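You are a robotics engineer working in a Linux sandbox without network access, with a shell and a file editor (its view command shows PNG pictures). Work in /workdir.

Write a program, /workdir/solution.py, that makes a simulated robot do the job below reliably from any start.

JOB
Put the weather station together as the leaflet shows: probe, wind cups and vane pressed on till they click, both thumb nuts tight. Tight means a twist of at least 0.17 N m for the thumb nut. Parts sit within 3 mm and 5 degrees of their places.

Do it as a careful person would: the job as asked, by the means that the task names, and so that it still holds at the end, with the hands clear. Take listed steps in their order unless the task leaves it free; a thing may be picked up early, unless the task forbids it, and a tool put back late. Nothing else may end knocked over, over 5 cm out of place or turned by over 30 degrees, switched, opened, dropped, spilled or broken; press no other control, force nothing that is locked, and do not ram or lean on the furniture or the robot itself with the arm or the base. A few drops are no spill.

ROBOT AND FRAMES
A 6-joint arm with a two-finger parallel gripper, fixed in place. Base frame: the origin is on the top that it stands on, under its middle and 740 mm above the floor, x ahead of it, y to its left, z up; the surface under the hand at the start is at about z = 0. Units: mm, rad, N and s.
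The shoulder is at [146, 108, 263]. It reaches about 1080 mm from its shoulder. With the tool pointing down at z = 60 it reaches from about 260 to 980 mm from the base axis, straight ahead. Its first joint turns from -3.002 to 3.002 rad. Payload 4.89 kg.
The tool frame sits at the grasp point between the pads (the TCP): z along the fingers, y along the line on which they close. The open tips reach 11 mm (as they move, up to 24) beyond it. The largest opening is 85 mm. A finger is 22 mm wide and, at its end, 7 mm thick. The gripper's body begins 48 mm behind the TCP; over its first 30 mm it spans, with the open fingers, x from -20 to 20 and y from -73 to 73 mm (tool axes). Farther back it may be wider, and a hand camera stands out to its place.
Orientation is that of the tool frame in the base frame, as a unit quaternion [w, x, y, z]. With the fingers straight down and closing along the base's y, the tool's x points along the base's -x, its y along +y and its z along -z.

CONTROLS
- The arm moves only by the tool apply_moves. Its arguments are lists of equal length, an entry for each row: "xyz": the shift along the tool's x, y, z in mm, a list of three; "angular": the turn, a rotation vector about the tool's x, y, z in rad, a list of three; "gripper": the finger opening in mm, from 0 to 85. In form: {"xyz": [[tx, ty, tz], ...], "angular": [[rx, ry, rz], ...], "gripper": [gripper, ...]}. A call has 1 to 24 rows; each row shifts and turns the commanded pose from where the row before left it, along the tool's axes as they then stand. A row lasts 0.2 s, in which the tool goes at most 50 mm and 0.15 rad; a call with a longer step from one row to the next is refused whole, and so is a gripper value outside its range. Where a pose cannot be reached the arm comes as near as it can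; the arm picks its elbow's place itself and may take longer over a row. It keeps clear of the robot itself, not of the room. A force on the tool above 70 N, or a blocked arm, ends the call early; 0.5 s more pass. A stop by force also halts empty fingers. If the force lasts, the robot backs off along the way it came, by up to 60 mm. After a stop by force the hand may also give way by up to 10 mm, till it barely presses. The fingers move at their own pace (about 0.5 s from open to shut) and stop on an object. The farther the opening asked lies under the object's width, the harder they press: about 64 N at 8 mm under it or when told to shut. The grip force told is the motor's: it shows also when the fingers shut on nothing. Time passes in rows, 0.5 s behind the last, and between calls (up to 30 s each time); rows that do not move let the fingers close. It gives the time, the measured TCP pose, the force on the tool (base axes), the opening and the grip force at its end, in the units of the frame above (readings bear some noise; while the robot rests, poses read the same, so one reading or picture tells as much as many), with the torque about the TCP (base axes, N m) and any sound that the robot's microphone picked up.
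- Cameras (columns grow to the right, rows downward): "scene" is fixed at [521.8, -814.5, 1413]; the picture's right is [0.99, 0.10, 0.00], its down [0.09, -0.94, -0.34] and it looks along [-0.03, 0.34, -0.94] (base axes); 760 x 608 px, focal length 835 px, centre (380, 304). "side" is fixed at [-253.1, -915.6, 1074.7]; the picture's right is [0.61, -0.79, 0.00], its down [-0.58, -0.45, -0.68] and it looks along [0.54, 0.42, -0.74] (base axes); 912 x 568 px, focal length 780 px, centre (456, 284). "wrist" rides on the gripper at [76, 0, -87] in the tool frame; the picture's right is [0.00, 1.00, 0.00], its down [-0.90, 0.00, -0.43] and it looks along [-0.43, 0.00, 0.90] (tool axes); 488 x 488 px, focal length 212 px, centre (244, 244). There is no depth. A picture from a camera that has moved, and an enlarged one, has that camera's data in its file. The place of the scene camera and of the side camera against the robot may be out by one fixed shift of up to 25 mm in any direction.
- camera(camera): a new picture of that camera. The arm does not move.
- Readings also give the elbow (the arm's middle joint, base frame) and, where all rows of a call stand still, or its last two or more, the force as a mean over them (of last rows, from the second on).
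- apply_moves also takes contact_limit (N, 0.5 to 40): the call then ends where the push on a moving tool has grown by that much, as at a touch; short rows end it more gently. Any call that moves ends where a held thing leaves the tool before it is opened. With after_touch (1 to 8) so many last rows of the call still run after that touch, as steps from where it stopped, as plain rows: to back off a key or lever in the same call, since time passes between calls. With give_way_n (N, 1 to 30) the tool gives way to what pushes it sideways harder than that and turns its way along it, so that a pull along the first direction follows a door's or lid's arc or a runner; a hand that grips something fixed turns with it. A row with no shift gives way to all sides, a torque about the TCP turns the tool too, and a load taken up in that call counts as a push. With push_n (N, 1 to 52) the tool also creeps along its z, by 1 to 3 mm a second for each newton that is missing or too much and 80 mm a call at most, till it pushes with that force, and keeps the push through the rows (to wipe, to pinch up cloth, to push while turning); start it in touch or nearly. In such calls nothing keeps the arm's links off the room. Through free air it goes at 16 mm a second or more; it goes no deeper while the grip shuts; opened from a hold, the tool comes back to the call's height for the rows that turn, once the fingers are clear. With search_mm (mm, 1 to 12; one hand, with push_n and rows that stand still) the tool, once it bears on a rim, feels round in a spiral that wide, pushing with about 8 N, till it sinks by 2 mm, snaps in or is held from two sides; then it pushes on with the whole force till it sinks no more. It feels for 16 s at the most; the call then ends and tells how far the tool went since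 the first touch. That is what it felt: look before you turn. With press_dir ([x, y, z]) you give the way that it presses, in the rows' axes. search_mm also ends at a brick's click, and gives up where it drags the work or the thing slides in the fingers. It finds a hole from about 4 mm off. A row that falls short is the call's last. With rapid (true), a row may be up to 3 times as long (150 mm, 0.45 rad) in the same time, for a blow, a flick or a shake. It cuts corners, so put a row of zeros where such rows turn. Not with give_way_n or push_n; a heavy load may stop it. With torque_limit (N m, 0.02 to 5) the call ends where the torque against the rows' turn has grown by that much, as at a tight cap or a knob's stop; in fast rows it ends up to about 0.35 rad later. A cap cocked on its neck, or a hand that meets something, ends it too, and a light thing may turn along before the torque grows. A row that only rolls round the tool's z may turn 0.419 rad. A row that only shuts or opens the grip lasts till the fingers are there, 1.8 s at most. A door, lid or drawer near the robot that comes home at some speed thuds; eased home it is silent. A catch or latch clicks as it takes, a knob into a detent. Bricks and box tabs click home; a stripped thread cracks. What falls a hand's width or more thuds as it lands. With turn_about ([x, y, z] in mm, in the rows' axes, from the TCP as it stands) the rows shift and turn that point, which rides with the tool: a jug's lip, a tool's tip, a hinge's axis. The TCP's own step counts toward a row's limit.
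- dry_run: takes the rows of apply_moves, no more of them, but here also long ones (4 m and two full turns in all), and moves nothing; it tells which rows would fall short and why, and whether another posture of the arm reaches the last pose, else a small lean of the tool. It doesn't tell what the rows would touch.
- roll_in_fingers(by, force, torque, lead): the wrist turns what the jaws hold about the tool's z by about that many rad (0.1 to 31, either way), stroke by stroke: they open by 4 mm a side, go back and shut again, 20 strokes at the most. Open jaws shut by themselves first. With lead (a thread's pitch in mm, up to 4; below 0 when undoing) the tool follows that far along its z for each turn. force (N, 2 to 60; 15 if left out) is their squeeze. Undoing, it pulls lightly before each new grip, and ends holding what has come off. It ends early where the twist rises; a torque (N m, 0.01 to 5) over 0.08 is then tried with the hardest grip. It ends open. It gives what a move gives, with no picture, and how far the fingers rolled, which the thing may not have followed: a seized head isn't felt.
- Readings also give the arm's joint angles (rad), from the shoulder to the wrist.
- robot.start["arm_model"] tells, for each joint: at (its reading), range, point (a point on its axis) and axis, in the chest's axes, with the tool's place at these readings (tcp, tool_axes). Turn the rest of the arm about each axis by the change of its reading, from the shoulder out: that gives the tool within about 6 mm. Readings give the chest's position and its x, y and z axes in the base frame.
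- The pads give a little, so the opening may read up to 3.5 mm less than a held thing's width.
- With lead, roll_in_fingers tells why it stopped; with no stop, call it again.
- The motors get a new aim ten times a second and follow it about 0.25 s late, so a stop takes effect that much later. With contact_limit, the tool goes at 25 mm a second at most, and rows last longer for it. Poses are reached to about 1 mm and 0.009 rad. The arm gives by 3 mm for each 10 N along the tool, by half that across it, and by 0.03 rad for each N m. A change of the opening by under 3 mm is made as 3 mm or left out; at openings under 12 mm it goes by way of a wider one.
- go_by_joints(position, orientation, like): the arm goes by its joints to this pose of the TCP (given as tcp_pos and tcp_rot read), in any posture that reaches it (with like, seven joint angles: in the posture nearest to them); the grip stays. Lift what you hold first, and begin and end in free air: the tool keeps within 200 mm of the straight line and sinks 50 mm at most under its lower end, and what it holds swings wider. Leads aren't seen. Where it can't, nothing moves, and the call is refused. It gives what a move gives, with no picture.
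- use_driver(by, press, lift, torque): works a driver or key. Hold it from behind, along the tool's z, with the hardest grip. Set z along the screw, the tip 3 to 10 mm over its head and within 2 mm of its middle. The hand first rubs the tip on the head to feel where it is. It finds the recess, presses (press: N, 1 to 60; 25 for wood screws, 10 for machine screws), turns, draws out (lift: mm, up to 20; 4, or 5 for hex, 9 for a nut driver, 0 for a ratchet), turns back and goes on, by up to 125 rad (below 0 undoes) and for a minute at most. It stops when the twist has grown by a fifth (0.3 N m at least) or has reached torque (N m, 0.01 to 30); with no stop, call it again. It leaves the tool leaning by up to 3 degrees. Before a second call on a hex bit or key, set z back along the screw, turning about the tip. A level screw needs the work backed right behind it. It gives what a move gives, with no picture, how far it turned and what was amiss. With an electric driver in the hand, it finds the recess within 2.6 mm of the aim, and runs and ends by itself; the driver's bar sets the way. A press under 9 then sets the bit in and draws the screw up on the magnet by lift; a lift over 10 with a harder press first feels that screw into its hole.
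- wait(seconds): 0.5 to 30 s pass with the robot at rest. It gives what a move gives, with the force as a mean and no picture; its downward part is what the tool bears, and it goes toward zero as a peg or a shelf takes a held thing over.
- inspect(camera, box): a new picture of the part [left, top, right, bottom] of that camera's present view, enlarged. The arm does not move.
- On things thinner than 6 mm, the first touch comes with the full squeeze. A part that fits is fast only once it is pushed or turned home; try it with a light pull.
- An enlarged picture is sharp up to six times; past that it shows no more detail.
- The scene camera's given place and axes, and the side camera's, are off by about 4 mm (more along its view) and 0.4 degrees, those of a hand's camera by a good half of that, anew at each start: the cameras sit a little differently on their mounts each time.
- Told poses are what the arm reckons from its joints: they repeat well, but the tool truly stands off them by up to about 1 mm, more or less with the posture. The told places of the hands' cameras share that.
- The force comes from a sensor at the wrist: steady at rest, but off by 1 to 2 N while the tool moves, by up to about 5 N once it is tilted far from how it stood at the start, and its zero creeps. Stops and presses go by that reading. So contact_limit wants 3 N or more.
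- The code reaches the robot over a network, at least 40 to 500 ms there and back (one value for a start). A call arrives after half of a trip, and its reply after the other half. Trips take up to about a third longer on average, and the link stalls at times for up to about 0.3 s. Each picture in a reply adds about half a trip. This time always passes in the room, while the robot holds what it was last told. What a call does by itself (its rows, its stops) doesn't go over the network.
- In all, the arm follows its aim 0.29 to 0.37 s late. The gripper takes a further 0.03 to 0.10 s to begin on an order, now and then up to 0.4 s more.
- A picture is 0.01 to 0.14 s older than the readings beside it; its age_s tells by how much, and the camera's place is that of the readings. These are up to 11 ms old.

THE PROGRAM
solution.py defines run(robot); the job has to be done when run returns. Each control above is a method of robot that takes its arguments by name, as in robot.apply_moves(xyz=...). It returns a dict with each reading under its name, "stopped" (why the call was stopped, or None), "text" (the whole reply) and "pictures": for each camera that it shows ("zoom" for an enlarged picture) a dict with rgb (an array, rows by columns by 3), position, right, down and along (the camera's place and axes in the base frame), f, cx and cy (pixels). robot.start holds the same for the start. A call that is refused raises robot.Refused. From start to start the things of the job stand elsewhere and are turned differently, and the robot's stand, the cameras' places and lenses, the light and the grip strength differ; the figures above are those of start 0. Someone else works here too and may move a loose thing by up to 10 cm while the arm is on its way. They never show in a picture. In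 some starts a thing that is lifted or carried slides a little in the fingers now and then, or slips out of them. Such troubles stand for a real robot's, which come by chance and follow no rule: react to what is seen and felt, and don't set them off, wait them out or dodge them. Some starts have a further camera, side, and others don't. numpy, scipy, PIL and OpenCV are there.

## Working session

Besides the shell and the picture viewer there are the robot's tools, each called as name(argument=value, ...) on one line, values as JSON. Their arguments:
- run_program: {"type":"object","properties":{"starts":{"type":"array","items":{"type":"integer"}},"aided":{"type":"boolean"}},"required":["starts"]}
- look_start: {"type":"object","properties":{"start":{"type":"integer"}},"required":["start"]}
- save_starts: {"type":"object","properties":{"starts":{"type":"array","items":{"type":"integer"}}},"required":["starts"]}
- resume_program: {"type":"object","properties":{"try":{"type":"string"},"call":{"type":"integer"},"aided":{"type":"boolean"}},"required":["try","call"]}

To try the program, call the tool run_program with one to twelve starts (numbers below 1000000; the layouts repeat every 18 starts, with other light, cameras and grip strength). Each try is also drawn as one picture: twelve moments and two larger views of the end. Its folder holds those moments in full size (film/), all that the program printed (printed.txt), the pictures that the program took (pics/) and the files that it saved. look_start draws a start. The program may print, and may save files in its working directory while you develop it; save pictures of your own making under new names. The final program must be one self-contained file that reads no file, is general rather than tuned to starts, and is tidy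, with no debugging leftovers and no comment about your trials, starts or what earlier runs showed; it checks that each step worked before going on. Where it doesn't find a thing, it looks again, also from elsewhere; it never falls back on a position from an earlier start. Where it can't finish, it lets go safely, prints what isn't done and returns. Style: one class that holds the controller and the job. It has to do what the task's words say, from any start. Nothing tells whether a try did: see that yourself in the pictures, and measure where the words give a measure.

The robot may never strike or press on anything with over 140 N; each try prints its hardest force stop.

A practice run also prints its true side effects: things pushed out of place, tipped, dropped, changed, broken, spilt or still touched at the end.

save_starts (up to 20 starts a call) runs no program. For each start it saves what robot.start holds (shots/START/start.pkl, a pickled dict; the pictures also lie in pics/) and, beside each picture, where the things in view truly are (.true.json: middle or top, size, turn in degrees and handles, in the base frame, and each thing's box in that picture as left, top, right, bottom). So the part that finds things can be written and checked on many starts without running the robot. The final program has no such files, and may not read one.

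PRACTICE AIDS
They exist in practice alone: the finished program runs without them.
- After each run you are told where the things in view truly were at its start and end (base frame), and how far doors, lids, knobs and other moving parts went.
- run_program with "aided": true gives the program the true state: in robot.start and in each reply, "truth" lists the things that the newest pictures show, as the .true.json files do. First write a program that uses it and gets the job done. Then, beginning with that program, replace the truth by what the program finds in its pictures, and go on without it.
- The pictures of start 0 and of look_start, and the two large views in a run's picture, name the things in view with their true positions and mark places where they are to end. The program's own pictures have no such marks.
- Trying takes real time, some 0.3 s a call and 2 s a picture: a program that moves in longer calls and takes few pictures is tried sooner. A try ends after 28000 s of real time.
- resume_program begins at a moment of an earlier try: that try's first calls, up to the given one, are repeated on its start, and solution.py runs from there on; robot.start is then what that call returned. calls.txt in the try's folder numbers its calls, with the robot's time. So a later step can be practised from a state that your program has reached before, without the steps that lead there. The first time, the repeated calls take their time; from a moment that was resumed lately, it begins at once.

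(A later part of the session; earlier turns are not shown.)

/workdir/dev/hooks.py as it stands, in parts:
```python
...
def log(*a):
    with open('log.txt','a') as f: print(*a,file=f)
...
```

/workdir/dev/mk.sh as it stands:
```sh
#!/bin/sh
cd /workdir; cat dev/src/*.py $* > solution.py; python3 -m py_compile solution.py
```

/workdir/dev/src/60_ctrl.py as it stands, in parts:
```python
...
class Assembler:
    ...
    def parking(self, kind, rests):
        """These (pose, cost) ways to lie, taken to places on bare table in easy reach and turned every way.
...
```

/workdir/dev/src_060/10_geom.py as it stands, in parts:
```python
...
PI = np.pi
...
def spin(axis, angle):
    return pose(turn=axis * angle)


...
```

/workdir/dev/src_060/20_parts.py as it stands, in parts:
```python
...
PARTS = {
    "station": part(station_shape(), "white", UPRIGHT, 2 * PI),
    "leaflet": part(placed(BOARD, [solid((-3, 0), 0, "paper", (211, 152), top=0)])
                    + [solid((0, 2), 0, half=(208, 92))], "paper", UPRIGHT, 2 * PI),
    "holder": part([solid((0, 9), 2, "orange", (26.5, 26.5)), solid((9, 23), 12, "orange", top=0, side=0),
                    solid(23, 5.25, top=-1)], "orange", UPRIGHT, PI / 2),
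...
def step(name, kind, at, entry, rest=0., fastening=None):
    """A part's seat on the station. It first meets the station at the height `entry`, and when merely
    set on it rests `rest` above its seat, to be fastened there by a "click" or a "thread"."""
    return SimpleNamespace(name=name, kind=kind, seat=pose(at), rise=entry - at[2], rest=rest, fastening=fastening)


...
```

```bash
cd /workdir && sed -n 560,765p dev/src/60_ctrl.py; echo -----; cat dev/nut.py; echo -----; cat dev/hooks.py; echo ----; cat dev/e6.py
```

```text
            raise RuntimeError(f"the fingers did not close on the {thing.kind}")
        self.things = [other for other in self.things if other is not thing]
        self.overview.bare |= cv2.dilate(outline(self.overview, thing).astype(np.uint8), np.ones((9, 9))) > 0
        self.held = thing_at(thing.kind, inverse(self.tool) @ thing.frame, 0)
        self.held.frame[1, 3] -= carry(self.held.frame, Z * model.pinch)[1]
        floor = foot_of(thing)[2]
        self.send(raised(self.tool, ROD_TOP + 2 - floor if floor > ALOFT else 2), contact_limit=10)
        self.send(backed(self.tool, APPROACH))
        self.measure_held()

    def measure_held(self):
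        """Measures how the held thing sits in the fingers, searching more widely where it seems to have slid down."""
        model, known = PARTS[self.held.kind], self.held.frame
        if self.width < model.width - 4.5:
            raise RuntimeError(SLIPPED)
        view = self.look_closely(self.held_thing())
        view.hiders = view.hiders + shape_of(*self.built())
        pivot = pose(carry(known, Z * model.pinch))
        roll = .02 if self.held.kind in ("wheel", "vane") else FIXED

        def posed(start, values):
            return nudged(start, pivot, values) @ spin(Z, values[6])

        def refit(start, slack, freedom=1.):
            spread = freedom * np.array([slack, .3, slack / 2, .01, slack / 40, slack / 120, slack * roll])
            values, share = fit_edges([view], model.shape,
                                      lambda v, seen: (self.tool @ posed(start, v), seen.frame), spread, slack)
            frame = posed(start, values)
            climb = carry(self.tool @ (frame - known), Z * model.pinch)[2]
            return thing_at(self.held.kind, frame, share - .1 * max(0, climb - 1))

        best = refit(known, 1.8)
        if self.held.score:
            unmoved = refit(known, 1, FIXED)
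            best = unmoved if unmoved.score > best.score - .12 else best
        if best.score < .55:
            slid = max((refit(nudged(known, pivot, (x, 0, z, 0, tilt, 0)), 4)
                        for x, z, tilt in product((-5, 0, 5), (0, 6), (-.2, 0, .2))), key=lambda found: found.score)
            best = slid if slid.score > best.score + .2 else best
        if best.score < CONVINCING:
            raise RuntimeError(f"the {self.held.kind} does not sit in the fingers as it should")
        self.held = best

    def drag(self, thing):
        """Slides a thing toward open table with the shut fingers pressed on its top; tells whether it did."""
        solids, body = self.obstacles(without=thing), dots(thing)
        middle = np.append(middle_of(thing)[:2], body[:, 2].max())
        lengthwise = {"plate": (22, 40), "lid": (0, 40)}.get(thing.kind, (0,))
        shifts = []
        for far, turn in product((70, 130), np.arange(16) * PI / 8):
            shift = (self.station.frame @ spin(Z, turn))[:3, 0] * far
            gaps = [clearance(moved(pose(shift * share), body), solids) for share in np.linspace(0, 1, 7)]
            if min(gaps) > min(3, gaps[0] - 1):
                shifts.append((remoteness(middle + shift) - gaps[-1] / 40, shift))
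        self.set_fingers(0)
        for along, (_, shift) in product(lengthwise, sorted(shifts, key=lambda each: each[0])[:8]):
            def free(goal):
                path = [joints_for(pose(shift * share - Z * 25) @ goal) for share in np.linspace(0, 1, 7)]
                return self.room(path, 0, solids) > 2 and max(map(strain, path)) < 99

            spot = middle + thing.frame[:3, 1] * np.copysign(along, thing.frame[:3, 1] @ shift)
            if self.travel_to_any(((raised(tool, 25), cost) for tool, cost in fingertip_poses(spot)), free):
                deepest = raised(self.tool, -25 - min(np.ptp(body[:, 2]), PLATE_HEIGHT + 1))
                if not (self.measure(thing, [self.look_closely(thing)], 3) and self.send(deepest, contact_limit=3)):
                    raise RuntimeError(f"the {thing.kind} is no longer where it was")
                self.send(*(pose(shift * k / 12) @ self.tool for k in range(1, 13)),
                          push_n=5, press_dir=(-self.tool[2, :3]).tolist())
                thing.frame = pose(shift) @ thing.frame
                self.send(raised(self.tool, 40))
                return True
        return False

    def slide(self, thing, grips, opening, shift):
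        """Takes a big thing by one of these grips and slides it along the table."""
        solids = self.obstacles()

        def free(goal):
            return self.room([joints_for(backed(goal, -depth)) for depth in range(0, 91, 15)], opening, solids) > 3

        self.set_fingers(opening)
        if not self.travel_to_any(((backed(grip, 90), k / 20) for k, grip in enumerate(grips)), free):
            raise RuntimeError(f"the fingers cannot get at the {thing.kind}")
        above = self.tool
        if self.send(backed(above, -90), contact_limit=6):
            self.send(above)
            raise RuntimeError(f"the fingers met something on their way to the {thing.kind}")
        self.set_fingers(0)
        self.send(*(pose(shift * k / 12) @ self.tool for k in range(1, 13)))
        thing.frame = pose(shift) @ thing.frame
        self.set_fingers(opening)
        self.send(backed(self.tool, 90))

    def can_slide_station(self, shift):
        """Whether the station can go this way without coming up against anything."""
        solids = STAND + shape_of(*self.things, *([self.leaflet] if self.leaflet else []))
        gaps = [clearance(moved(pose(shift * share), dots(self.station)), solids) for share in np.linspace(0, 1, 6)]
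        return min(gaps) > min(2, gaps[0] - 2) and gaps[-1] > 2

    def slide_station(self, shift):
        """Takes the station by its beam and slides it along the table."""
        opening = BEAM_WIDTH + 16
        grips = [self.station.frame @ pose((along, 0, 34 + tip_reach(opening)), Z * turn) @ spin(Y, lean) @ DOWN
                 for lean, along, turn in product((0, .25, -.25), (-60, 42.5, 145), (0, PI))]
        self.slide(self.station, grips, opening, shift)
        self.station_shift = self.station_shift + shift
        self.relocate_station(slid=True)

    def uncover(self, thing):
        """Slides the station a little away from a thing that lies under or beside it; tells whether it did."""
        footprint = dots(thing) * (1, 1, 0, 0)
        column = np.vstack([footprint + (0, 0, height, 0) for height in (FOOT_TOP, BEAM_TOP, POST_TOP)])

        def gain(shift):
            gaps = [clearance(moved(pose(-shift * times), column), shape_of(*self.built())) for times in range(3)]
            return gaps[1] + gaps[2] - 2 * gaps[0]

        ways = [sign * STATION_SHIFT * axis for axis, sign in product(self.station.frame[:3, :2].T, (1, -1))]
        for shift in sorted(ways, key=gain, reverse=True) if foot_of(thing)[2] < ALOFT else ():
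            near_home = norm(self.station_shift + shift) < 3.5 * STATION_SHIFT
            if gain(shift) > 10 and near_home and self.can_slide_station(shift):
                self.slide_station(shift)
                return True
        return False

    def set_free(self, thing):
        """Slides the station from a thing and the thing into the open, by turns, as either may be of no use."""
        self.station_first = not self.station_first
        means = (self.uncover, self.drag) if self.station_first else (self.drag, self.uncover)
        if not any(way(thing) for way in means):
            raise RuntimeError(f"the fingers cannot get at the {thing.kind}")

    def make_way(self, step, thing):
        """Slides the leaflet aside, for the time being, if it keeps the arm from a thing; tells whether it did."""
        known = self.leaflet
        for far in (50, 90) if known else ():
            self.leaflet = shifted = altered(known, frame=pose(aside(known) * far) @ known.frame)
            helps = self.plan_fitting(step, thing) or self.plan(thing, self.resting_places(thing.kind))
            self.leaflet = known
            if helps and clearance(dots(self.station), shape_of(shifted)) > 5:
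                self.slide_leaflet(shifted.frame[:3, 3])
                return True
        return False

    def holding_at(self, frame):
        """The tool pose that puts the held thing in this pose."""
        return frame @ inverse(self.held.frame)

    def let_go(self):
        """Opens the fingers and draws them back; returns the thing where it was left."""
        thing, self.held = self.held_thing(), None
        self.set_fingers(PARTS[thing.kind].width + 10)
        self.send(backed(self.tool, APPROACH))
        return thing

    def parking(self, kind, rests):
        """These (pose, cost) ways to lie, taken to places on bare table in easy reach and turned every way.

        What may roll is kept away from the table's edge.
        """
        model, solids, spots, chosen = PARTS[kind], self.obstacles(), [], []
        edge = table_outline(self.overview)
        for x, y in product(range(-480, 570, 40), range(-240, 250, 40)):
            spot = carry(self.station.frame, (x, y, 0))
            if remoteness(spot) < 2.5 and self.bare_table(spot, model.radius + 25) > .9:
                gap = clearance(balls(spot, spot + Z * 60, model.radius + 30, 3), solids)
                risk = 0 if model.period else max(0, 160 - cv2.pointPolygonTest(edge, tuple(spot[:2]), True)) / 25
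                spots.append((remoteness(spot) + norm(spot - self.tool[:3, 3]) / 400 - gap / 15 + risk + 3, x, y, gap))
        for cost, x, y, gap in sorted(spots):
            spot = self.station.frame @ pose((x, y, 0))
            if gap > -10 and len(chosen) < 9 and all(apart(spot, other) > 75 for _, other in chosen):
                chosen.append((cost, spot))
        return [(spot @ spin(Z, turn) @ centred(model, rest), cost + extra)
                for (cost, spot), (rest, extra), turn in product(chosen, rests, np.arange(12) * PI / 6)]

    def resting_places(self, kind, righted=False):
        """The poses in which a thing may be left on the table to be taken anew, with a cost for each."""
        return self.parking(kind, ways_to_lie(PARTS[kind], kind == self.fallen, righted))

    def put_down(self, step):
        """Lays the held thing on the table, if possible so that it can be taken on from there, else as it is held."""
        model, solids, righted = PARTS[step.kind], self.obstacles(), self.resting_places(step.kind, righted=True)

        def over(places):
            return [(raised(tool, 25), cost + 3 * (PI - lean_of(tool)) ** 2) for frame, cost in places
                    if PI - lean_of(tool := self.holding_at(frame)) < MOST_SLANT]

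        def roomy(goal):
            path = [joints_for(raised(goal, -25)), joints_for(backed(goal, 25))]
            return self.room(path, self.width + 10, solids) > -.5

        def handy(goal):
            thing = thing_at(step.kind, raised(goal, -25) @ self.held.frame)
            if not roomy(goal):
                return False
            if lean_of(thing.frame) > 2:
                return self.plan(thing, righted)
            return abs(lean_of(thing.frame) - LEANING) < .1 or self.plan_fitting(step, thing)

        goals = over(self.resting_places(step.kind))
        if not (self.travel_to_any(goals, handy) or self.travel_to_any(goals, roomy)):
            self.fallen = step.kind
            as_held = [(grounded(model, self.held_thing().frame, drop), drop / 2) for drop in (0, 10, 25)]
            if not self.travel_to_any(over(self.parking(step.kind, as_held)), roomy):
                raise RuntimeError(f"there is nowhere to put the {step.kind} down")
        self.send(raised(self.tool, -29), contact_limit=4)
        self.things.append(thing_at(step.kind, grounded(model, self.let_go().frame, self.table())))
-----


# dev: one nut and the funnel are first laid upside down; the nuts are not run down (rest/seat as real)
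_bring=Assembler.bring; _S={}
def bring(self,step,thing):
    m=PARTS[step.kind]; k=int(self.station.frame[0,3]*7)%2
    if self.done in(5+k,7 if k else -1) and _S.get(self.done,0)<3:
        lean=lean_of(thing.frame)
        if lean>2 or (step.kind=='funnel' and _S.get(self.done,0)==2): _S[self.done]=3
        else:
            _S[self.done]=_S.get(self.done,0)+1; rest=m.falls[int(lean>1)]
            plan=self.plan(thing,self.parking(step.kind,[(rest@spin(Z,j*PI/6),0) for j in range(6)]))
            if plan:
                log('DROP to',np.degrees(lean_of(rest)).round()); self.pick(thing,plan)
                if self.travel(raised(self.holding_at(plan.target),25)):
                    self.send(raised(self.tool,-29),contact_limit=4); self.note_fall(self.let_go())
                raise RuntimeError('DROPPED %d'%_S[self.done])
    return _bring(self,step,thing)
Assembler.bring=bring
def tighten(self,step): pass
Assembler.tighten=tighten
_cp=Assembler.check_part
def check_part(self,step):
    if step.kind=='nut': self.fitted[-1].frame=raised(step.seat,step.rest)
    return _cp(self,step)
Assembler.check_part=check_part
-----


# ================= dev hooks
import pickle, time, os
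np.set_printoptions(suppress=True)
_fit=fit_edges; _N=[0]; _LOG=[]
def fit_edges(views,solids,locate,spread,slack):
    v,share=_fit(views,solids,locate,spread,slack)
    import inspect as _i
    who=_i.stack()[1].function
    if _i.stack()[2].function=='measure_among' and len(_i.stack()[2].frame.f_locals['starts'])>1 and who=='measure': return v,share
    for view in views[:4]:
        frame,cam=locate(v,view); w=SimpleNamespace(**{**vars(view),'frame':cam})
        im=view.rgb.copy(); s=visible_edges(w,solids,frame); m=match_edges(w,solids,frame,.5)
        for p,q,wt,sc in zip(s.pixels,m.pixels,m.weight,m.scale):
            ok=wt>.1 and norm(p-q)/sc<max(.3,1/sc)
            cv2.circle(im,tuple((p*8).astype(int)),10,(0,255,0) if ok else (255,0,255),-1,cv2.LINE_AA,3)
        cv2.putText(im,f'{_N[0]} {who} {share:.2f}',(4,16),0,.55,(255,255,0),2)
        cv2.imwrite(f'fit{_N[0]:03d}.jpg',im[...,::-1]); _N[0]+=1
    log(f'  fit{_N[0]-1} {who} {share:.2f}',np.round(v[:3],2),np.round(v[3:6],3),np.round(v[6:],3) if len(v)>6 else '')
    return v,share
def log(*a):
    with open('log.txt','a') as f: print(*a,file=f)
class Spy:
    def __init__(s,r): s._r=r; s.start=r.start; s.Refused=r.Refused; s.n=0; s.last=r.start
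    def __getattr__(s,name):
        f=getattr(s._r,name)
        def g(**k):
            r=f(**k); s.n+=1; s.last=r
            if name not in('camera','inspect'):
                o={a:b for a,b in k.items() if a not in('xyz','angular','gripper')}
                if r.get('stopped') or 'heard' in r or name!='apply_moves':
                    log(f"  #{s.n} t{r.get('t')} {name} {o} z{r.get('tcp_pos')} F{r.get('ft_force')} T{r.get('torque')} w{r.get('gripper_width')} stop={str(r.get('stopped')).replace('the force on the tool changed by as much as was asked','TOUCH').split(';')[0]}",{a:b for a,b in r.items() if a not in KNOWN and not a.startswith('stopped')})
            return r
        return g
KNOWN={'t','tcp_pos','tcp_rot','ft_force','torque','gripper_width','gripper_force','joint angles','elbow',"joints allow a turn about the tool's z of",'stopped','text','pictures','truth','chest position','chest axes'}
def truths(A,kind):
    T=A.robot.last.get('truth') or []
    if isinstance(T,dict): T=T['things']
    return [(t['centre'],t['yaw'],t['tilt']) for t in T if t['name'].split()[-1]==kind]
def keep(A,name):
    A.ncall=A.robot.n; d={k:v for k,v in vars(A).items() if k not in('robot','troubles') and not callable(v)}
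    pickle.dump(d,open(f'state_{name}.pkl','wb')); log('STATE',name,'call',A.robot.n)
def begin(robot):
    if 'scene' in robot.start.get('pictures',{}) and robot.start.get('t',1)==0: return Assembler(Spy(robot)),None
    run_,name=open('/workdir/dev/resume.txt').read().split()
    A=Assembler.__new__(Assembler); vars(A).update(pickle.load(open(f'/workdir/runs/{run_}/state_{name}.pkl','rb'))); A.robot=Spy(robot); A.troubles=(RuntimeError,ValueError,robot.Refused); A.robot.n=A.ncall if hasattr(A,'ncall') else 0
    return A,name

_among=Assembler.measure_among
def measure_among(self,thing,views,starts,slack):
    ok=_among(self,thing,views,starts,slack)
    if len(starts)>1:
        def among(): fit_edges([altered(v,hiders=v.hiders+shape_of(*[b for b in self.built() if apart(b.frame,thing.frame)>4])) for v in views],PARTS[thing.kind].shape,lambda v,seen:(thing.frame,seen.frame),(FIXED,)*3,1)
        among(); log('  among',round(thing.score,2),'lean',np.degrees(lean_of(thing.frame)).round(1))
    return ok
Assembler.measure_among=measure_among
----


# full job with logging; FAST skips the run-down of the nuts
FAST=False
def _wrap(name):
    f=getattr(Assembler,name)
    def g(self,*a,**k):
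        t0=time.time()
        if name=='fit': keep(self,f's{self.done}')
        if name!='measure_held': log(f'>{name}',*[getattr(x,'name',getattr(x,'kind',x if isinstance(x,str) else '')) for x in a],f'#{self.robot.n}')
        try: r=f(self,*a,**k)
        except Exception as e:
            log(f'!{name}',repr(e)[:200],'tcp',self.tool[:3,3].round(),'F',self.force); raise
        if name=='check_part': log('  seen',(inverse(self.station.frame)@r.frame)[:3,3].round(1),np.degrees(yaw_of(self.fitted[-1].frame)).round(1),*(['lean',np.degrees(lean_of(r.frame)).round(1),[t[2] for t in truths(self,'probe')]] if r.kind=='probe' else []),'fast',self.fitted[-1].fast)
        if name=='find': log('  at',middle_of(r).round(),'r',norm((middle_of(r)-SHOULDER)[:2]).round())
        if name=='pick': log('  width',self.width,'lean',np.degrees(PI-lean_of(self.tool)).round())
        if name=='set_on': log('  height',(inverse(self.station.frame@a[1])@self.held_thing().frame)[:3,3].round(1))
        if name=='measure_held' and 'truth' in self.robot.start:
            h=self.held_thing(); T=sorted(truths(self,h.kind),key=lambda t:norm(middle_of(h)-t[0]))[:1]
            if T: log('  held',h.kind,round(float(self.held.score),2),'err',(middle_of(h)-T[0][0]).round(1),'lean',np.degrees(lean_of(h.frame)).round(1),T[0][2])
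        if name=='feel_top': log('  top',round(r,2))
        if name=='check_leaflet' and self.leaflet: log('  leaflet',self.leaflet.frame[:2,3].round(1),np.degrees(yaw_of(self.leaflet.frame)).round(1))
        if name=='prepare': log('  station',self.station.frame[:3,3].round(1),np.degrees(yaw_of(self.station.frame)).round(2),[(t.kind,middle_of(t)[:2].round().tolist(),round(float(t.score),2)) for t in self.things+[self.leaflet] if t])
        if name in('fit','prepare'): log(f'  real {time.time()-t0:.0f}')
        return r
    setattr(Assembler,name,g)
for _n in 'measure_held slide_station prepare fit find pick put_down set_on check_station press check_part press_home feel_top tighten recover survey drag uncover calibrate check_leaflet clear_shoulder slide put_leaflet_back make_way'.split():
    if hasattr(Assembler,_n): _wrap(_n)
def run(robot):
    A,at=begin(robot)
    if FAST:
        for i,s in enumerate(STEPS):
            if s.kind=='nut': STEPS[i]=altered(s,fastening=None,seat=raised(s.seat,s.rest),rest=0,rise=s.rise-s.rest)
    if at: A.prepare=lambda:None
    try: A.work()
    except Exception:
        import traceback; log(traceback.format_exc()[-900:]); print('CRASH')
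    if 'truth' in robot.start:
        A.robot.camera(camera='scene'); T=A.robot.last['truth']; T=T['things'] if isinstance(T,dict) else T
        log('TRUTH',[(t['name'].split()[-1],t['tilt']) for t in T if t['tilt']])
```

```bash
cd /workdir && cat dev/src/20_parts.py && cat dev/src/50_plan.py && ls runs | tail -30 && cat dev/resume.txt
```

```text
# ---------------------------------------------------------------- the parts
# Each has its origin in the middle of its underside and z upward as it is fitted.
# The station's origin lies on the table under the probe's socket, with x toward the vane's post.
# The railing is given in the frame of the leaflet, which stands roughly parallel to it.

SPEED_X, RAIN_X, VANE_X, ROD_Y, BEAM_WIDTH, PLATE_HEIGHT, PIN_REST = -110, 85, 195, 32, 43.8, 16, 1.6
ALOFT, FOOT_TOP, BEAM_TOP, DECK, RING_TOP, POST_TOP, PIN_TOP, ROD_TOP = 6, 10, 50, 56, 76, 95, 107, 131.5


def station_shape():
    shape = [solid((0, FOOT_TOP), 2, "dark", (127, 48), (42.5, 0, 0)),
             solid((29, BEAM_TOP), 3, "white", (174.4, 18.9), (42.5, 0, 0), low=0, top=1),
             solid((BEAM_TOP, DECK), 6.4, "white", (12.65, 35.6), top=1),
             solid((DECK, 66), 8.9, "dark", low=-1, top=-1, side=-1),
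             solid((BEAM_TOP, 63.9), 29.1, "white", at=X * RAIN_X, top=0),
             solid((63.9, 74), 24.5, "white", at=X * RAIN_X),
             solid((74, RING_TOP), (24.5, 22.5), "white", at=X * RAIN_X),
             solid(RING_TOP, 11.9, "dark", at=X * RAIN_X, top=-1)]
    for y in (-ROD_Y, ROD_Y):
        shape += [solid((DECK, ROD_TOP - 1), 2.95, at=Y * y, side=0),
                  solid((ROD_TOP - 1, ROD_TOP), (2.95, 2), at=Y * y, top=0)]
    for x, radius in ((SPEED_X, 3), (VANE_X, 4.5)):
        shape += [solid((BEAM_TOP, POST_TOP), (14, 10.05), "white", at=X * x, top=0, side=0),
                  solid((POST_TOP, PIN_TOP - 1), radius, at=X * x, side=0),
                  solid((PIN_TOP - 1, PIN_TOP), (radius, radius - 1.05), at=X * x, top=0)]
    return shape


def plate_shape(*middle):
    return [solid((0, 9), 14.8, "white", (12.25, 35.25), low=1, top=1),
            solid((9, PLATE_HEIGHT), (14.8, 6.8), "white", (12.25, 35.25)), *middle,
            *(solid(PLATE_HEIGHT, 3.6, at=Y * y, top=-1) for y in (-ROD_Y, ROD_Y))]


def hub_shape(colour):
    return [solid((0, 12.4), 14.95, colour, low=0, top=0, side=0), solid((12.4, 47), 11, colour, side=0),
            solid((47, 50), (11, 8), colour, top=0, side=0)]


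def wheel_shape():
    steps = np.radians([0, 22.5, 45, 67.5, 89])
    arm = [solid(16.9 * np.sin(pair), 16.9 * np.cos(pair), "black", at=(50, 2, 19), turn=X * PI / 2,
                 low=0 if pair[0] == 0 else None, side=0) for pair in zip(steps, steps[1:])]
    arm.append(solid((16, 22), 0, "black", (12, 2), X * 22))
    return hub_shape("black") + [body for k in range(3) for body in placed(spin(Z, k * 2 * PI / 3), arm)]


def vane_shape():
    boom = [solid((-44, 32), 0, "red", (3, 3)), solid((-60, -44), 5.45, top=0, side=0),
            solid((-74.5, -60), (.3, 5.45), side=0)]
    fin = [solid((-1, 1), 0, "red", (4.3, (high - low) / 2), (x, 0, (high + low) / 2), X * PI / 2)
           for x, low, high in ((35, 17.4, 27.6), (43.5, 13.8, 33), (52, 10.2, 38.4), (60.5, 7, 43), (69, 6.6, 43.4))]
    rim_line = [(x, 0, z) for x, z in ((32, 19.2), (60.2, 7), (72.9, 7), (72.9, 43), (60.3, 43), (32, 25.1))]
    fin += [bar(start, end, 1, colour="red", side=0) for start, end in zip(rim_line, rim_line[1:])]
    return hub_shape("red") + placed(pose(Z * 22, Y * PI / 2), boom) + fin


def part(shape, colour, rests, period, falls=(), **grip):
    """`rests` are the poses in which it lies on the table, `falls` further ones in which it may land.

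    It looks the same after a turn by `period`.
    The fingers take it where it is `width` thick, at the height `pinch`, with their tips `bite` beyond.
    """
    hulls = np.array([corners(body) for body in shape])
    points = np.vstack([carry(body.frame, rim(body, end, 18)[0]) for body in shape for end in (0, 1)])
    points = points[np.unique((points / 5).round(), axis=0, return_index=True)[1]]
    middle = (hulls.min((0, 1)) + hulls.max((0, 1))) / 2 * (1 if period == 2 * PI else Z)
    return SimpleNamespace(shape=shape, colour=colour, rests=rests, falls=list(falls), period=period,
                           hulls=hulls, points=points, middle=middle, radius=norm(hulls - middle).max(),
                           top=hulls[..., 2].max(), **grip)


def centred(model, rest):
    """The pose `rest`, shifted so that the part's middle lies over the origin."""
    return pose(-carry(rest, model.middle) * (1, 1, 0)) @ rest


def grounded(model, frame, floor):
    """The pose raised or lowered so that the part's lowest point is at this height."""
    return raised(frame, floor - lowest(model, frame))


def lowest(model, frame):
    return carry(frame, model.hulls)[..., 2].min()


def on_side(radius):
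    return pose(Z * radius, X * PI / 2)


def overturned(height):
    return pose(Z * height, X * PI)


UPRIGHT = [np.eye(4)]
BOARD = pose((0, -20, 132), X * 1.05)
CONE_RIM = solid(49.1, 24.9, top=1)
RAILING = [solid((0, 150), 0, half=(1500, 300), at=Y * 475, turn=Z * turn) for turn in (-.15, .15)]
PARTS = {
    "station": part(station_shape(), "white", UPRIGHT, 2 * PI),
    "leaflet": part(placed(BOARD, [solid((-3, 0), 0, "paper", (211, 152), top=0)])
                    + [solid((0, 2), 0, half=(208, 92))], "paper", UPRIGHT, 2 * PI),
    "holder": part([solid((0, 9), 2, "orange", (26.5, 26.5)), solid((9, 23), 12, "orange", top=0, side=0),
                    solid(23, 5.25, top=-1)], "orange", UPRIGHT, PI / 2),
    "probe": part([solid((0, 1.4), (3.1, 4.3), low=0, side=0), solid((1.4, 9), 4.3, side=0),
                   solid((9, 29), 7.5, "orange", low=0, top=0, side=0), solid((29, 43), 7, "steel", side=0),
                   solid((43, 46), (7, 5), "steel", top=0, side=0)],
                  "orange", [on_side(7.5)], 0, width=15, pinch=23, bite=11),
    "plate": part(plate_shape(solid(PLATE_HEIGHT, 0, "collar", (16, 17)), solid(PLATE_HEIGHT, 12.1, "bore", top=-1)),
                  "white", UPRIGHT, PI, [overturned(16)], width=54, pinch=7, bite=5.5),
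    "lid": part(plate_shape(solid((PLATE_HEIGHT, 17.1), 0, "cell", (15.95, 16.95), top=-1)), "white", UPRIGHT, PI,
                [overturned(17.1)], width=54, pinch=7, bite=5.5),
    "nut": part([solid(0, 4.3, low=0), solid((0, 4), 7, "brass", low=0),
                 solid((4, 14), 12.3, "brass", low=0, top=0, side=0), solid(14, 3.3, top=0)],
                "brass", UPRIGHT, 0, [on_side(12.3), overturned(14)], width=24.6, pinch=9, bite=5.5),
    "funnel": part([solid((0, 60), 28.95, "black", low=0, top=0, side=0), solid(60, 24.9, "black", top=0)],
                   "black", UPRIGHT, 0, [on_side(29), overturned(60)], width=58, pinch=46, bite=14),
    "wheel": part(wheel_shape(), "black", UPRIGHT, 2 * PI / 3, width=22, pinch=40, bite=11),
    "vane": part(vane_shape(), "red", [pose(Z * 16.8, X * 1.698) @ spin(Z, turn) for turn in (-.145, PI + .145)],
                 2 * PI, UPRIGHT, width=22, pinch=43, bite=10),
}


def step(name, kind, at, entry, rest=0., fastening=None):
    """A part's seat on the station. It first meets the station at the height `entry`, and when merely
    set on it rests `rest` above its seat, to be fastened there by a "click" or a "thread"."""
    return SimpleNamespace(name=name, kind=kind, seat=pose(at), rise=entry - at[2], rest=rest, fastening=fastening)


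STEPS = [step("probe", "probe", (0, 0, 57), 66, 6, "click"),
         *(step(f"louver plate {k + 1}", "plate", (0, 0, DECK + k * PLATE_HEIGHT), ROD_TOP) for k in range(3)),
         step("solar lid", "lid", (0, 0, DECK + 3 * PLATE_HEIGHT), ROD_TOP),
         *(step(f"thumb nut {k + 1}", "nut", (0, y, DECK + 4 * PLATE_HEIGHT), ROD_TOP, 5.7, "thread")
           for k, y in enumerate((-ROD_Y, ROD_Y))),
         step("rain funnel", "funnel", (RAIN_X, 0, 64), RING_TOP),
         step("wind cups", "wheel", (SPEED_X, 0, POST_TOP), PIN_TOP, PIN_REST, "click"),
         step("wind vane", "vane", (VANE_X, 0, POST_TOP), PIN_TOP, PIN_REST, "click")]


def thing_at(kind, frame, score=1.):
    return SimpleNamespace(kind=kind, frame=frame, score=score)


def middle_of(thing):
    return carry(thing.frame, PARTS[thing.kind].middle)


def foot_of(thing):
    """The point under a thing's middle that is level with its lowest."""
    return np.append(middle_of(thing)[:2], lowest(PARTS[thing.kind], thing.frame))


def dots(thing):
    """Points all over a thing, as balls of no size."""
    points = carry(thing.frame, PARTS[thing.kind].points)
    return np.c_[points, np.zeros(len(points))]


def shape_of(*things):
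    return [body for thing in things for body in placed(thing.frame, PARTS[thing.kind].shape)]


# ---------------------------------------------------------------- ways of taking and viewing things

LEANING = 1.2


def grasps(thing, floor, firm):
    """The tool poses from which the fingers can take a thing where it lies, with a cost for each.

    The pads reach past the axis of a lying thing; for a firm grasp they reach well past it,
    and they take a plate by its middle only.
    """
    model, lying = PARTS[thing.kind], lean_of(thing.frame) > 1
    sides, degrees, pinch = np.arange(24) * PI / 12, [0, 6, 12, 18, 25, 32], model.pinch
    if lean_of(thing.frame) > 2:
        sides, degrees, pinch = sides[::2], [125, 132, 139, 146, 156, 168, 180], min(pinch, 14)
    elif lying:
        sides, degrees = np.arange(48) * PI / 24, [30, 37, 44, 51, 58, 75, 90, 105, 125, 135]
    shifts = (0, 30, -30) if model.period == PI and not firm else (0,)
    if model.period == PI:
        sides = (PI / 2, -PI / 2)
    tips = [(x, y * (model.width / 2 + 12), tip_reach(model.width)) for x in (-11, 11) for y in (-1, 1)]
    leans = np.unique(wrap(np.radians([*degrees, *np.negative(degrees)])).round(4))
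    for side, lean, shift in product(sides, leans, shifts):
        tool = thing.frame @ pose((0, shift, pinch), Z * side) @ spin(Y, lean) @ DOWN
        tool = backed(tool, tip_reach(model.width) - model.bite)
        slant, roll = PI - lean_of(tool), abs(tool[2, 1])
        if slant > 1 or roll > .52:
            continue
        up = unit(Z - tool[2, 1] * tool[:3, 1])
        tool = pose(up * max(0, floor + 1.2 - carry(tool, tips)[:, 2].min()) / up[2]) @ tool
        depth = ((carry(thing.frame, Z * pinch) - carry(tool, tips)) @ up).max()
        if lying and depth > (3.5 if firm else 1):
            yield tool, 2 * roll + slant ** 2 + max(0, 6 - depth) / 2 + abs(shift) / 5
        elif not lying and carry(inverse(thing.frame) @ tool, tips)[:, 2].min() < pinch + 5:
            yield tool, 2 * roll + 6 * slant ** 2 + abs(shift) / 5


def landings(thing, floor):
    """The poses in which a fallen thing may lie, on any side, level or propped up, with a handicap for the latter."""
    model, frames = PARTS[thing.kind], [thing.frame]
    for rest in model.rests + model.falls:
        spot = pose(np.append(middle_of(thing)[:2], floor), Z * (yaw_of(thing.frame) - yaw_of(rest)))
        if abs(rest[2, 2]) > .9:
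            leans = np.array([0 * X, X * .12, X * -.12, X * .25, X * -.25, Y * .25, Y * -.25, Y * .5, Y * -.5])
            frames += [grounded(model, spot @ centred(model, rest) @ pose(turn=lean), floor) for lean in leans]
        else:
            frames += [spot @ spin(Z, k * PI / 6) @ centred(model, rest) for k in range(1 if model.period else 12)]
    return [(frame, .12 * askew(frame)) for frame in frames]


def ways_to_lie(model, fallen, righted):
    """The poses in which a part may be left on the table, with a cost for each.

    One that has fallen upside down is left on its side. If it has no side to lie on, it is left leaning,
    so that it tips over the right way. Failing these it is left as it is.
    """
    rests = [(rest, 0) for rest in model.rests]
    if fallen and model.falls:
        leaning = [(grounded(model, spin(X, LEANING), drop), drop / 10) for drop in (0, 25)]
        sideways = [(fall @ spin(Z, k * PI / 6), 0) for fall in model.falls if 1 < lean_of(fall) < 2 for k in range(6)]
        rests += sideways or [(fall, 0) for fall in model.falls if lean_of(fall) < 1] or leaning
        rests += [(fall, 18) for fall in model.falls if lean_of(fall) > 2 and not righted]
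    return rests


def fingertip_poses(point):
    """Tool poses in which the lowest edge of the shut fingers touches a point, with a cost for each."""
    outward = unit((point - SHOULDER) * (1, 1, 0))
    for lean, yaw in product(np.arange(-5, 6) * .2, np.arctan2(outward[1], outward[0]) + np.arange(4) * PI / 2):
        facing = spin(np.cross(outward, Z), lean) @ spin(Z, yaw) @ DOWN
        tips = carry(facing, list(product((-11, 11), (-7, 7), [tip_reach(0)])))
        yield pose(point - tips[tips[:, 2] < tips[:, 2].min() + .1].mean(0)) @ facing, 3 * abs(lean)


def facing_point(facing, target, distance):
    """The tool pose, turned as `facing`, whose camera sees the target from this distance, clear of the fingers."""
    return pose(target - carry(facing @ CAMERA, unit(np.array([0, -.32, 1])) * distance)) @ facing


def viewpoints(target, distance):
    """Tool poses from which the hand camera looks down at a point, with a cost for each."""
    across = np.cross(unit((target - SHOULDER) * (1, 1, 0)), Z)
    for lean in [across * angle for angle in (0, .25, -.25, .5, -.5, .75)] + [*COMPASS * .8]:
        for yaw in np.arange(12) * PI / 6:
            yield facing_point(pose(turn=lean) @ spin(Z, yaw) @ DOWN, target, distance), 4 * norm(lean)


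def lifted(tool, height, outward):
    """The joints for this pose raised to a height and moved outward, or as near to that as the arm reaches."""
    way = unit((tool[:3, 3] - SHOULDER) * (1, 1, 0))
    for shift in (0, -40, 40, -80, 80, -130, 130, -200, -280, -400):
        joints = joints_for(pose(way * (outward + shift) + Z * max(0, height - tool[2, 3])) @ tool)
        if joints is not None and joints[1] > -.38:
            return joints
    return None


def detours(start, goal, load):
    """Lists of stops, as joint angles, on ways from one tool pose to another; those that keep a load low come first."""
    if load and norm((goal - start)[:2, 3]) > 170:
        low, high = (carry(tool @ load.frame, PARTS[load.kind].points)[:, 2].min() for tool in (start, goal))
        if high - low > 50:
            besides = sorted((pose(way * 130) @ goal for way in COMPASS), key=lambda tool: apart(tool, start))
            for beside in besides[:6]:
                yield [joints_for(raised(beside, low - high)), joints_for(beside)]
    for outward, height in product((0, 130, -130), (0, 130, 180, 230, 290, 350, 430)):
        yield [lifted(start, height, outward), lifted(goal, height, outward)]


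def sweep(stops):
    """Joint angles in small steps along straight lines in joint space, pausing at each stop."""
    path = [stops[0]]
    for start, end in zip(stops, stops[1:]):
        if np.abs(end - start).max() > .008:
            count = max(np.abs(end - start).max() / .11, apart(links(start)[-1], links(end)[-1]) / 32)
            path += [*np.linspace(start, end, int(count) + 2)[1:], end]
    return path + [stops[-1]]


def strain(joints):
    """A cost for postures near the ends of the arm's reach or of its joints' ranges."""
    if joints is None or abs(joints[4] - PI / 2) > 1.25 or joints[1] < -.38:
        return 99
    lift, elbow, roll = joints[1], joints[2], abs(joints[5])
    return 3 * max(0, .5 - elbow) + 8 * max(0, -.05 - lift) + .04 * roll ** 2 + 2 * max(0, roll - 2.7)


def remoteness(point):
    """A cost for places far from the middle of the arm's reach."""
    return abs(norm((point - SHOULDER)[:2]) - 600) / 100


def aside(leaflet):
    """The way along the leaflet that leads away from the robot."""
    return leaflet.frame[:3, 0] * np.sign(leaflet.frame[:3, 0] @ (leaflet.frame[:3, 3] - SHOULDER))


def crowding(gap):
    """A cost for passing things closely."""
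    return 99 if gap < 1.5 else .15 * max(0, 8 - gap) + .6 * max(0, 4 - gap)
059_start239
059_start248
059_start255
060_start234
060_start239
060_start255
061_start268
061_start269
061_start270
061_start271
061_start272
061_start273
061_start274
061_start275
061_start276
061_start277
062_start278
062_start279
062_start280
062_start281
062_start282
062_start290
063_start283
063_start284
063_start285
063_start286
063_start287
063_start288
063_start300
063_start308
055_start239 s9
```

```bash
cd /workdir && grep -n "STATE\|DROP\|^!" runs/062_start282/log.txt | head -40; ls runs/062_start282/*.pkl; grep -c . runs/062_start282/calls.txt; cat dev/t_nut.py
```

```text
13:STATE s0 call 25
29:!check_station RuntimeError('it has slipped out of the fingers') tcp [659. 100. 101.] F [ 0.5 -0.6  0.4]
30:!set_on RuntimeError('it has slipped out of the fingers') tcp [659. 100. 101.] F [ 0.5 -0.6  0.4]
70:STATE s1 call 117
83:!check_station RuntimeError('it has slipped out of the fingers') tcp [581.  33. 198.] F [0.4 0.9 0.6]
84:!set_on RuntimeError('it has slipped out of the fingers') tcp [581.  33. 198.] F [0.4 0.9 0.6]
130:STATE s2 call 191
155:STATE s3 call 221
171:!check_station RuntimeError('it has slipped out of the fingers') tcp [250.   7. 129.] F [-0.4  1.8 -0.3]
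172:!set_on RuntimeError('it has slipped out of the fingers') tcp [250.   7. 129.] F [-0.4  1.8 -0.3]
198:STATE s4 call 284
220:STATE s5 call 310
252:STATE s6 call 376
257:DROP to 90.0
272:DROP to 180.0
446:!pick RuntimeError('it has slipped out of the fingers') tcp [643. 386.  73.] F [1.4 1.6 0.2]
462:!put_down RuntimeError('it has slipped out of the fingers') tcp [644. 386.  66.] F [1.8 1.1 0.3]
647:!fit RuntimeError('the thumb nut 2 could not be fitted') tcp [644. 384.  70.] F [ 0.6  0.  -0.4]
runs/062_start282/state_s0.pkl
runs/062_start282/state_s1.pkl
runs/062_start282/state_s2.pkl
runs/062_start282/state_s3.pkl
runs/062_start282/state_s4.pkl
runs/062_start282/state_s5.pkl
runs/062_start282/state_s6.pkl
1058
# dry: overturned nut, what is planned and where it is put
exec(open('/workdir/dev/t_fall.py').read().split("rng=np")[0])
def go(L,p,k=6,rest=None):
    A=setup(L); A.__class__=Dry2; st=STEPS[k]; m=PARTS[st.kind]; A.out=[]
    for s in STEPS[:k+1]:
        c=[t for t in A.things if t.kind==s.kind]
        if c: t=min(c,key=lambda t:remoteness(middle_of(t))); A.things=[o for o in A.things if o is not t]; A.overview.bare |= cv2.dilate(outline(A.overview, t).astype(np.uint8), np.ones((19, 19))) > 0
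        if s is not st: A.fitted.append(thing_at(s.kind,s.seat))
    if p is None: p=middle_of(t)*(1,1,0)
    t=thing_at(st.kind,pose(p)@centred(m,m.falls[-1] if rest is None else rest)); A.things.append(t); A.fallen=st.kind
    for r in range(6):
        t0=time.time(); A.look_down_at(np.append(middle_of(t)[:2],8),270,[A.station])
        if pl:=A.plan_fitting(st,t): print(L,'  seat: slants %.0f %.0f'%(np.degrees(PI-lean_of(t.frame@pl.grasp)),np.degrees(PI-lean_of(pl.target@pl.grasp))),f'{time.time()-t0:.0f}s'); break
        pl=A.plan(t,A.resting_places(t.kind),0); t1=time.time()
        if not pl: print(L,'  no plan'); break
        print(L,'plan: slants %.0f %.0f'%(np.degrees(PI-lean_of(t.frame@pl.grasp)),np.degrees(PI-lean_of(pl.target@pl.grasp))),'lean %.0f'%np.degrees(lean_of(pl.target)),pl.target[:3,3].round(),end=' ')
        A.pick(t,pl); A.put_down(st); t=A.things[-1]; print('->',A.out[-1],middle_of(t).round(),carry(inverse(A.station.frame),middle_of(t))[:2].round(),f'{t1-t0:.0f}s {time.time()-t1:.0f}s',flush=True)
if __name__=='__main__':
    go(2,np.array([450,100,0.])); go(2,np.array([670,30,0.]))
```

```bash
cd /workdir && python3 - <<'E'
s=open('dev/nut.py').read()
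s=s.replace("""            plan=self.plan(thing,self.parking(step.kind,[(rest@spin(Z,j*PI/6),0) for j in range(6)]))
""","""            global MOST_ROLL
            MOST_ROLL=1
            plan=self.plan(thing,self.parking(step.kind,[(rest@spin(Z,j*PI/6),0) for j in range(6)]))
            MOST_ROLL=.7; log('inject',bool(plan),np.degrees(lean).round())
""")
s=s.replace("""    m=PARTS[step.kind]; k=""","""    global MOST_ROLL
    m=PARTS[step.kind]; k=""").replace("""            global MOST_ROLL
""","")
open('dev/nut.py','w').write(s)
E
cat dev/nut.py; grep -n "DROP\|^!\|>bring\|>pick\|>put_down" runs/063_start283/log.txt | sed -n 1,60p; dev/mk.sh dev/hooks.py dev/nut.py dev/e6.py
```

```text
# dev: one nut and the funnel are first laid upside down; the nuts are not run down (rest/seat as real)
_bring=Assembler.bring; _S={}
def bring(self,step,thing):
    global MOST_ROLL
    m=PARTS[step.kind]; k=int(self.station.frame[0,3]*7)%2
    if self.done in(5+k,7 if k else -1) and _S.get(self.done,0)<3:
        lean=lean_of(thing.frame)
        if lean>2 or (step.kind=='funnel' and _S.get(self.done,0)==2): _S[self.done]=3
        else:
            _S[self.done]=_S.get(self.done,0)+1; rest=m.falls[int(lean>1)]
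            MOST_ROLL=1
            plan=self.plan(thing,self.parking(step.kind,[(rest@spin(Z,j*PI/6),0) for j in range(6)]))
            MOST_ROLL=.7; log('inject',bool(plan),np.degrees(lean).round())
            if plan:
                log('DROP to',np.degrees(lean_of(rest)).round()); self.pick(thing,plan)
                if self.travel(raised(self.holding_at(plan.target),25)):
                    self.send(raised(self.tool,-29),contact_limit=4); self.note_fall(self.let_go())
                raise RuntimeError('DROPPED %d'%_S[self.done])
    return _bring(self,step,thing)
Assembler.bring=bring
def tighten(self,step): pass
Assembler.tighten=tighten
_cp=Assembler.check_part
def check_part(self,step):
    if step.kind=='nut': self.fitted[-1].frame=raised(step.seat,step.rest)
    return _cp(self,step)
Assembler.check_part=check_part
20:>pick probe  #30
25:>put_down probe #41
30:>pick probe  #50
53:>pick plate  #86
61:!check_station RuntimeError('it has slipped out of the fingers') tcp [589.  44. 185.] F [1.1 0.5 0. ]
62:!set_on RuntimeError('it has slipped out of the fingers') tcp [589.  44. 185.] F [1.1 0.5 0. ]
91:>pick plate  #131
96:>put_down louver plate 1 #143
104:>pick plate  #155
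129:>pick plate  #185
154:>pick plate  #213
176:>pick lid  #242
198:DROP to 90.0
199:>pick nut  #271
213:>pick nut  #300
242:DROP to 90.0
243:>pick nut  #335
257:>pick nut  #367
283:DROP to 90.0
284:>pick funnel  #399
298:>pick funnel  #433
306:!check_station RuntimeError('it has slipped out of the fingers') tcp [581. 267.  87.] F [ 0.2  1.4 -0.9]
307:!set_on RuntimeError('it has slipped out of the fingers') tcp [581. 267.  87.] F [ 0.2  1.4 -0.9]
316:>pick funnel  #462
338:>pick wheel  #493
370:>pick vane  #546
375:>put_down wind vane #561
380:>pick vane  #569
```

run_program(starts=[289,291,292,293], aided=true)

```text
start 289: the program ran to its end; ended at 1105 s after 518 calls; force stops 0; side effects: none; picture: runs/064_start289/film.png
truly, at the start (base frame, mm): weather station base middle [477.0, -229.0, 66.0], turned 175.0 degrees; louver plate middle [792.0, -264.0, 8.0], turned -87.0 degrees; louver plate middle [717.0, 28.0, 8.0], turned 122.0 degrees; louver plate middle [851.0, -12.0, 8.0], turned -25.0 degrees; solar lid middle [955.0, 16.0, 9.0], turned 11.0 degrees; rain funnel middle [363.0, -97.0, 30.0], turned -173.0 degrees; temperature probe middle [696.0, -183.0, 8.0], turned 147.0 degrees; thumb nut middle [618.0, 47.0, 7.0], turned 18.0 degrees; thumb nut middle [549.0, -53.0, 7.0], turned -97.0 degrees; wind cup wheel middle [368.0, 21.0, 25.0], turned 87.0 degrees; wind vane middle [185.0, -307.0, 14.0], turned 77.0 degrees; weather station leaflet middle [517.0, -421.0, 133.0], turned -177.0 degrees
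truly, at the end (base frame, mm): weather station base middle [477.0, -229.0, 66.0], turned 175.0 degrees; louver plate middle [519.0, -233.0, 96.0], turned 175.0 degrees; louver plate middle [519.0, -233.0, 64.0], turned -4.0 degrees; louver plate middle [519.0, -233.0, 80.0], turned 175.0 degrees; solar lid middle [519.0, -233.0, 113.0], turned -5.0 degrees; rain funnel middle [434.0, -225.0, 94.0], turned -143.0 degrees; temperature probe middle [519.0, -233.0, 80.0], turned 71.0 degrees; thumb nut middle [522.0, -201.0, 133.0], turned 40.0 degrees; thumb nut middle [516.0, -264.0, 133.0], turned -152.0 degrees; wind cup wheel middle [636.0, -231.0, 120.0], turned 55.0 degrees; wind vane middle [325.0, -215.0, 120.0], turned 176.0 degrees; weather station leaflet middle [517.0, -421.0, 133.0], turned -177.0 degrees
probe: the probe is no longer where it was
thumb nut 1: DROPPED 1
rain funnel: DROPPED 1
wind cups: it has slipped out of the fingers
The weather station is assembled.

start 291: the program ran to its end; ended at 877 s after 458 calls; force stops 0; side effects: none; picture: runs/064_start291/film.png
truly, at the start (base frame, mm): weather station base middle [529.0, 215.0, 66.0], turned 20.0 degrees; louver plate middle [287.0, -71.0, 8.0], turned 46.0 degrees; louver plate middle [461.0, -73.0, 8.0], turned 38.0 degrees; louver plate middle [384.0, -210.0, 8.0], turned 4.0 degrees; solar lid middle [225.0, -228.0, 9.0], turned -132.0 degrees; rain funnel middle [827.0, 210.0, 30.0], turned -163.0 degrees; temperature probe middle [448.0, -145.0, 8.0], turned 143.0 degrees; thumb nut middle [650.0, 72.0, 7.0], turned -51.0 degrees; thumb nut middle [718.0, 121.0, 7.0], turned 9.0 degrees; wind cup wheel middle [826.0, 402.0, 25.0], turned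 126.0 degrees; wind vane middle [617.0, 559.0, 14.0], turned -131.0 degrees; weather station leaflet middle [282.0, 339.0, 133.0], turned 42.0 degrees; probe holder middle [361.0, -7.0, 12.0], turned 45.0 degrees
truly, at the end (base frame, mm): weather station base middle [529.0, 215.0, 66.0], turned 20.0 degrees; louver plate middle [489.0, 200.0, 96.0], turned 20.0 degrees; louver plate middle [489.0, 200.0, 64.0], turned 20.0 degrees; louver plate middle [489.0, 200.0, 80.0], turned 20.0 degrees; solar lid middle [489.0, 200.0, 113.0], turned 20.0 degrees; rain funnel middle [569.0, 230.0, 94.0], turned -144.0 degrees; temperature probe middle [489.0, 200.0, 81.0], turned 113.0 degrees; thumb nut middle [478.0, 230.0, 133.0], turned -26.0 degrees; thumb nut middle [500.0, 170.0, 133.0], turned -175.0 degrees; wind cup wheel middle [376.0, 171.0, 120.0], turned 140.0 degrees; wind vane middle [672.0, 268.0, 120.0], turned 21.0 degrees
probe: the probe is no longer where it was
thumb nut 1: DROPPED 1
The weather station is assembled.

start 292: the program ran to its end; ended at 810 s after 448 calls; force stops 0; side effects: none; picture: runs/064_start292/film.png
truly, at the start (base frame, mm): weather station base middle [482.0, 88.0, 66.0], turned 46.0 degrees; louver plate middle [243.0, -151.0, 8.0], turned 62.0 degrees; louver plate middle [460.0, -122.0, 8.0], turned 172.0 degrees; louver plate middle [343.0, -274.0, 8.0], turned 45.0 degrees; solar lid middle [194.0, -318.0, 9.0], turned 58.0 degrees; rain funnel middle [660.0, 256.0, 30.0], turned 121.0 degrees; temperature probe middle [375.0, -234.0, 8.0], turned 33.0 degrees; thumb nut middle [798.0, 140.0, 7.0], turned -83.0 degrees; thumb nut middle [661.0, 122.0, 7.0], turned -137.0 degrees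; wind cup wheel middle [856.0, 282.0, 25.0], turned 61.0 degrees; wind vane middle [677.0, 448.0, 14.0], turned 71.0 degrees; weather station leaflet middle [281.0, 309.0, 133.0], turned 45.0 degrees
truly, at the end (base frame, mm): weather station base middle [482.0, 88.0, 66.0], turned 46.0 degrees; louver plate middle [452.0, 58.0, 96.0], turned 46.0 degrees; louver plate middle [453.0, 57.0, 64.0], turned -134.0 degrees; louver plate middle [452.0, 57.0, 80.0], turned 46.0 degrees; solar lid middle [453.0, 58.0, 113.0], turned 46.0 degrees; rain funnel middle [511.0, 119.0, 94.0], turned 167.0 degrees; temperature probe middle [452.0, 58.0, 80.0], turned 47.0 degrees; thumb nut middle [429.0, 80.0, 133.0], turned -71.0 degrees; thumb nut middle [476.0, 35.0, 133.0], turned 64.0 degrees; wind cup wheel middle [386.0, -12.0, 120.0], turned 47.0 degrees; wind vane middle [587.0, 198.0, 120.0], turned 46.0 degrees; weather station leaflet middle [278.0, 306.0, 133.0], turned 45.0 degrees
thumb nut 1: DROPPED 1
The weather station is assembled.

start 293: the program ran to its end; ended at 875 s after 492 calls; force stops 0; side effects: none; picture: runs/064_start293/film.png
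truly, at the start (base frame, mm): weather station base middle [300.0, -397.0, 66.0], turned 90.0 degrees; louver plate middle [164.0, -668.0, 8.0], turned 147.0 degrees; louver plate middle [414.0, -645.0, 8.0], turned -16.0 degrees; louver plate middle [410.0, -799.0, 8.0], turned -174.0 degrees; solar lid middle [299.0, -815.0, 9.0], turned -85.0 degrees; rain funnel middle [156.0, -335.0, 30.0], turned 26.0 degrees; temperature probe middle [369.0, -925.0, 8.0], turned -65.0 degrees; thumb nut middle [472.0, -492.0, 7.0], turned 178.0 degrees; thumb nut middle [385.0, -321.0, 7.0], turned -115.0 degrees; wind cup wheel middle [467.0, -149.0, 25.0], turned 41.0 degrees; wind vane middle [330.0, -81.0, 14.0], turned -94.0 degrees; probe holder middle [260.0, -650.0, 12.0], turned 90.0 degrees; weather station leaflet middle [-42.0, -435.0, 133.0], turned 79.0 degrees
truly, at the end (base frame, mm): weather station base middle [300.0, -398.0, 66.0], turned 90.0 degrees; louver plate middle [300.0, -439.0, 64.0], turned -90.0 degrees; louver plate middle [300.0, -440.0, 80.0], turned 90.0 degrees; louver plate middle [300.0, -440.0, 96.0], turned -90.0 degrees; solar lid middle [300.0, -440.0, 113.0], turned -90.0 degrees; rain funnel middle [300.0, -356.0, 94.0], turned -4.0 degrees; temperature probe middle [300.0, -440.0, 80.0], turned -113.0 degrees; thumb nut middle [332.0, -440.0, 133.0], turned -101.0 degrees; thumb nut middle [268.0, -440.0, 133.0], turned -176.0 degrees; wind cup wheel middle [312.0, -557.0, 120.0], turned -30.0 degrees; wind vane middle [300.0, -245.0, 120.0], turned 90.0 degrees; weather station leaflet middle [-42.0, -435.0, 133.0], turned 79.0 degrees
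thumb nut 1: DROPPED 1
The weather station is assembled.
```

```bash
cd /workdir && for s in 289 291 292 293; do echo == $s; grep -n "inject\|DROP\|^!\|TRUTH\|>put_down\|>drag" runs/064_start$s/log.txt; done
```

```text
== 289
23:!pick RuntimeError('the probe is no longer where it was') tcp [ 666. -163.   62.] F [-1.   0.5  1.3]
141:inject True 0.0
142:DROP to 90.0
157:inject False 90.0
213:inject True 0.0
214:DROP to 90.0
247:inject False 90.0
278:!check_station RuntimeError('it has slipped out of the fingers') tcp [ 515. -102.  252.] F [-0.1  0.5  0.6]
279:!set_on RuntimeError('it has slipped out of the fingers') tcp [ 515. -102.  252.] F [-0.1  0.5  0.6]
348:TRUTH [('probe', 2)]
== 291
21:!pick RuntimeError('the probe is no longer where it was') tcp [ 435. -137.   72.] F [-1.   1.4 -0.2]
32:>put_down probe #53
149:inject True 0.0
150:DROP to 90.0
165:inject False 90.0
317:TRUTH [('probe', 2)]
== 292
140:inject True 0.0
141:DROP to 90.0
156:inject False 90.0
300:TRUTH [('probe', 1)]
== 293
26:>put_down probe #41
142:inject True 0.0
143:DROP to 90.0
158:inject False 90.0
273:>put_down wind vane #382
341:TRUTH [('probe', 1)]
```

```bash
cd /workdir && sed -i 's/\[(rest@spin(Z,j\*PI\/6),0) for j in range(6)\]/[(raised(rest,h)@spin(Z,j*PI\/6),h) for j in range(6) for h in (0,8,16)]/' dev/nut.py && grep -n "plan=self.plan" dev/nut.py && dev/mk.sh dev/hooks.py dev/nut.py dev/e6.py
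```

```text
14:            plan=self.plan(thing,self.parking(step.kind,[(raised(rest,h)@spin(Z,j*PI/6),h) for j in range(6) for h in (0,8,16)]))
```

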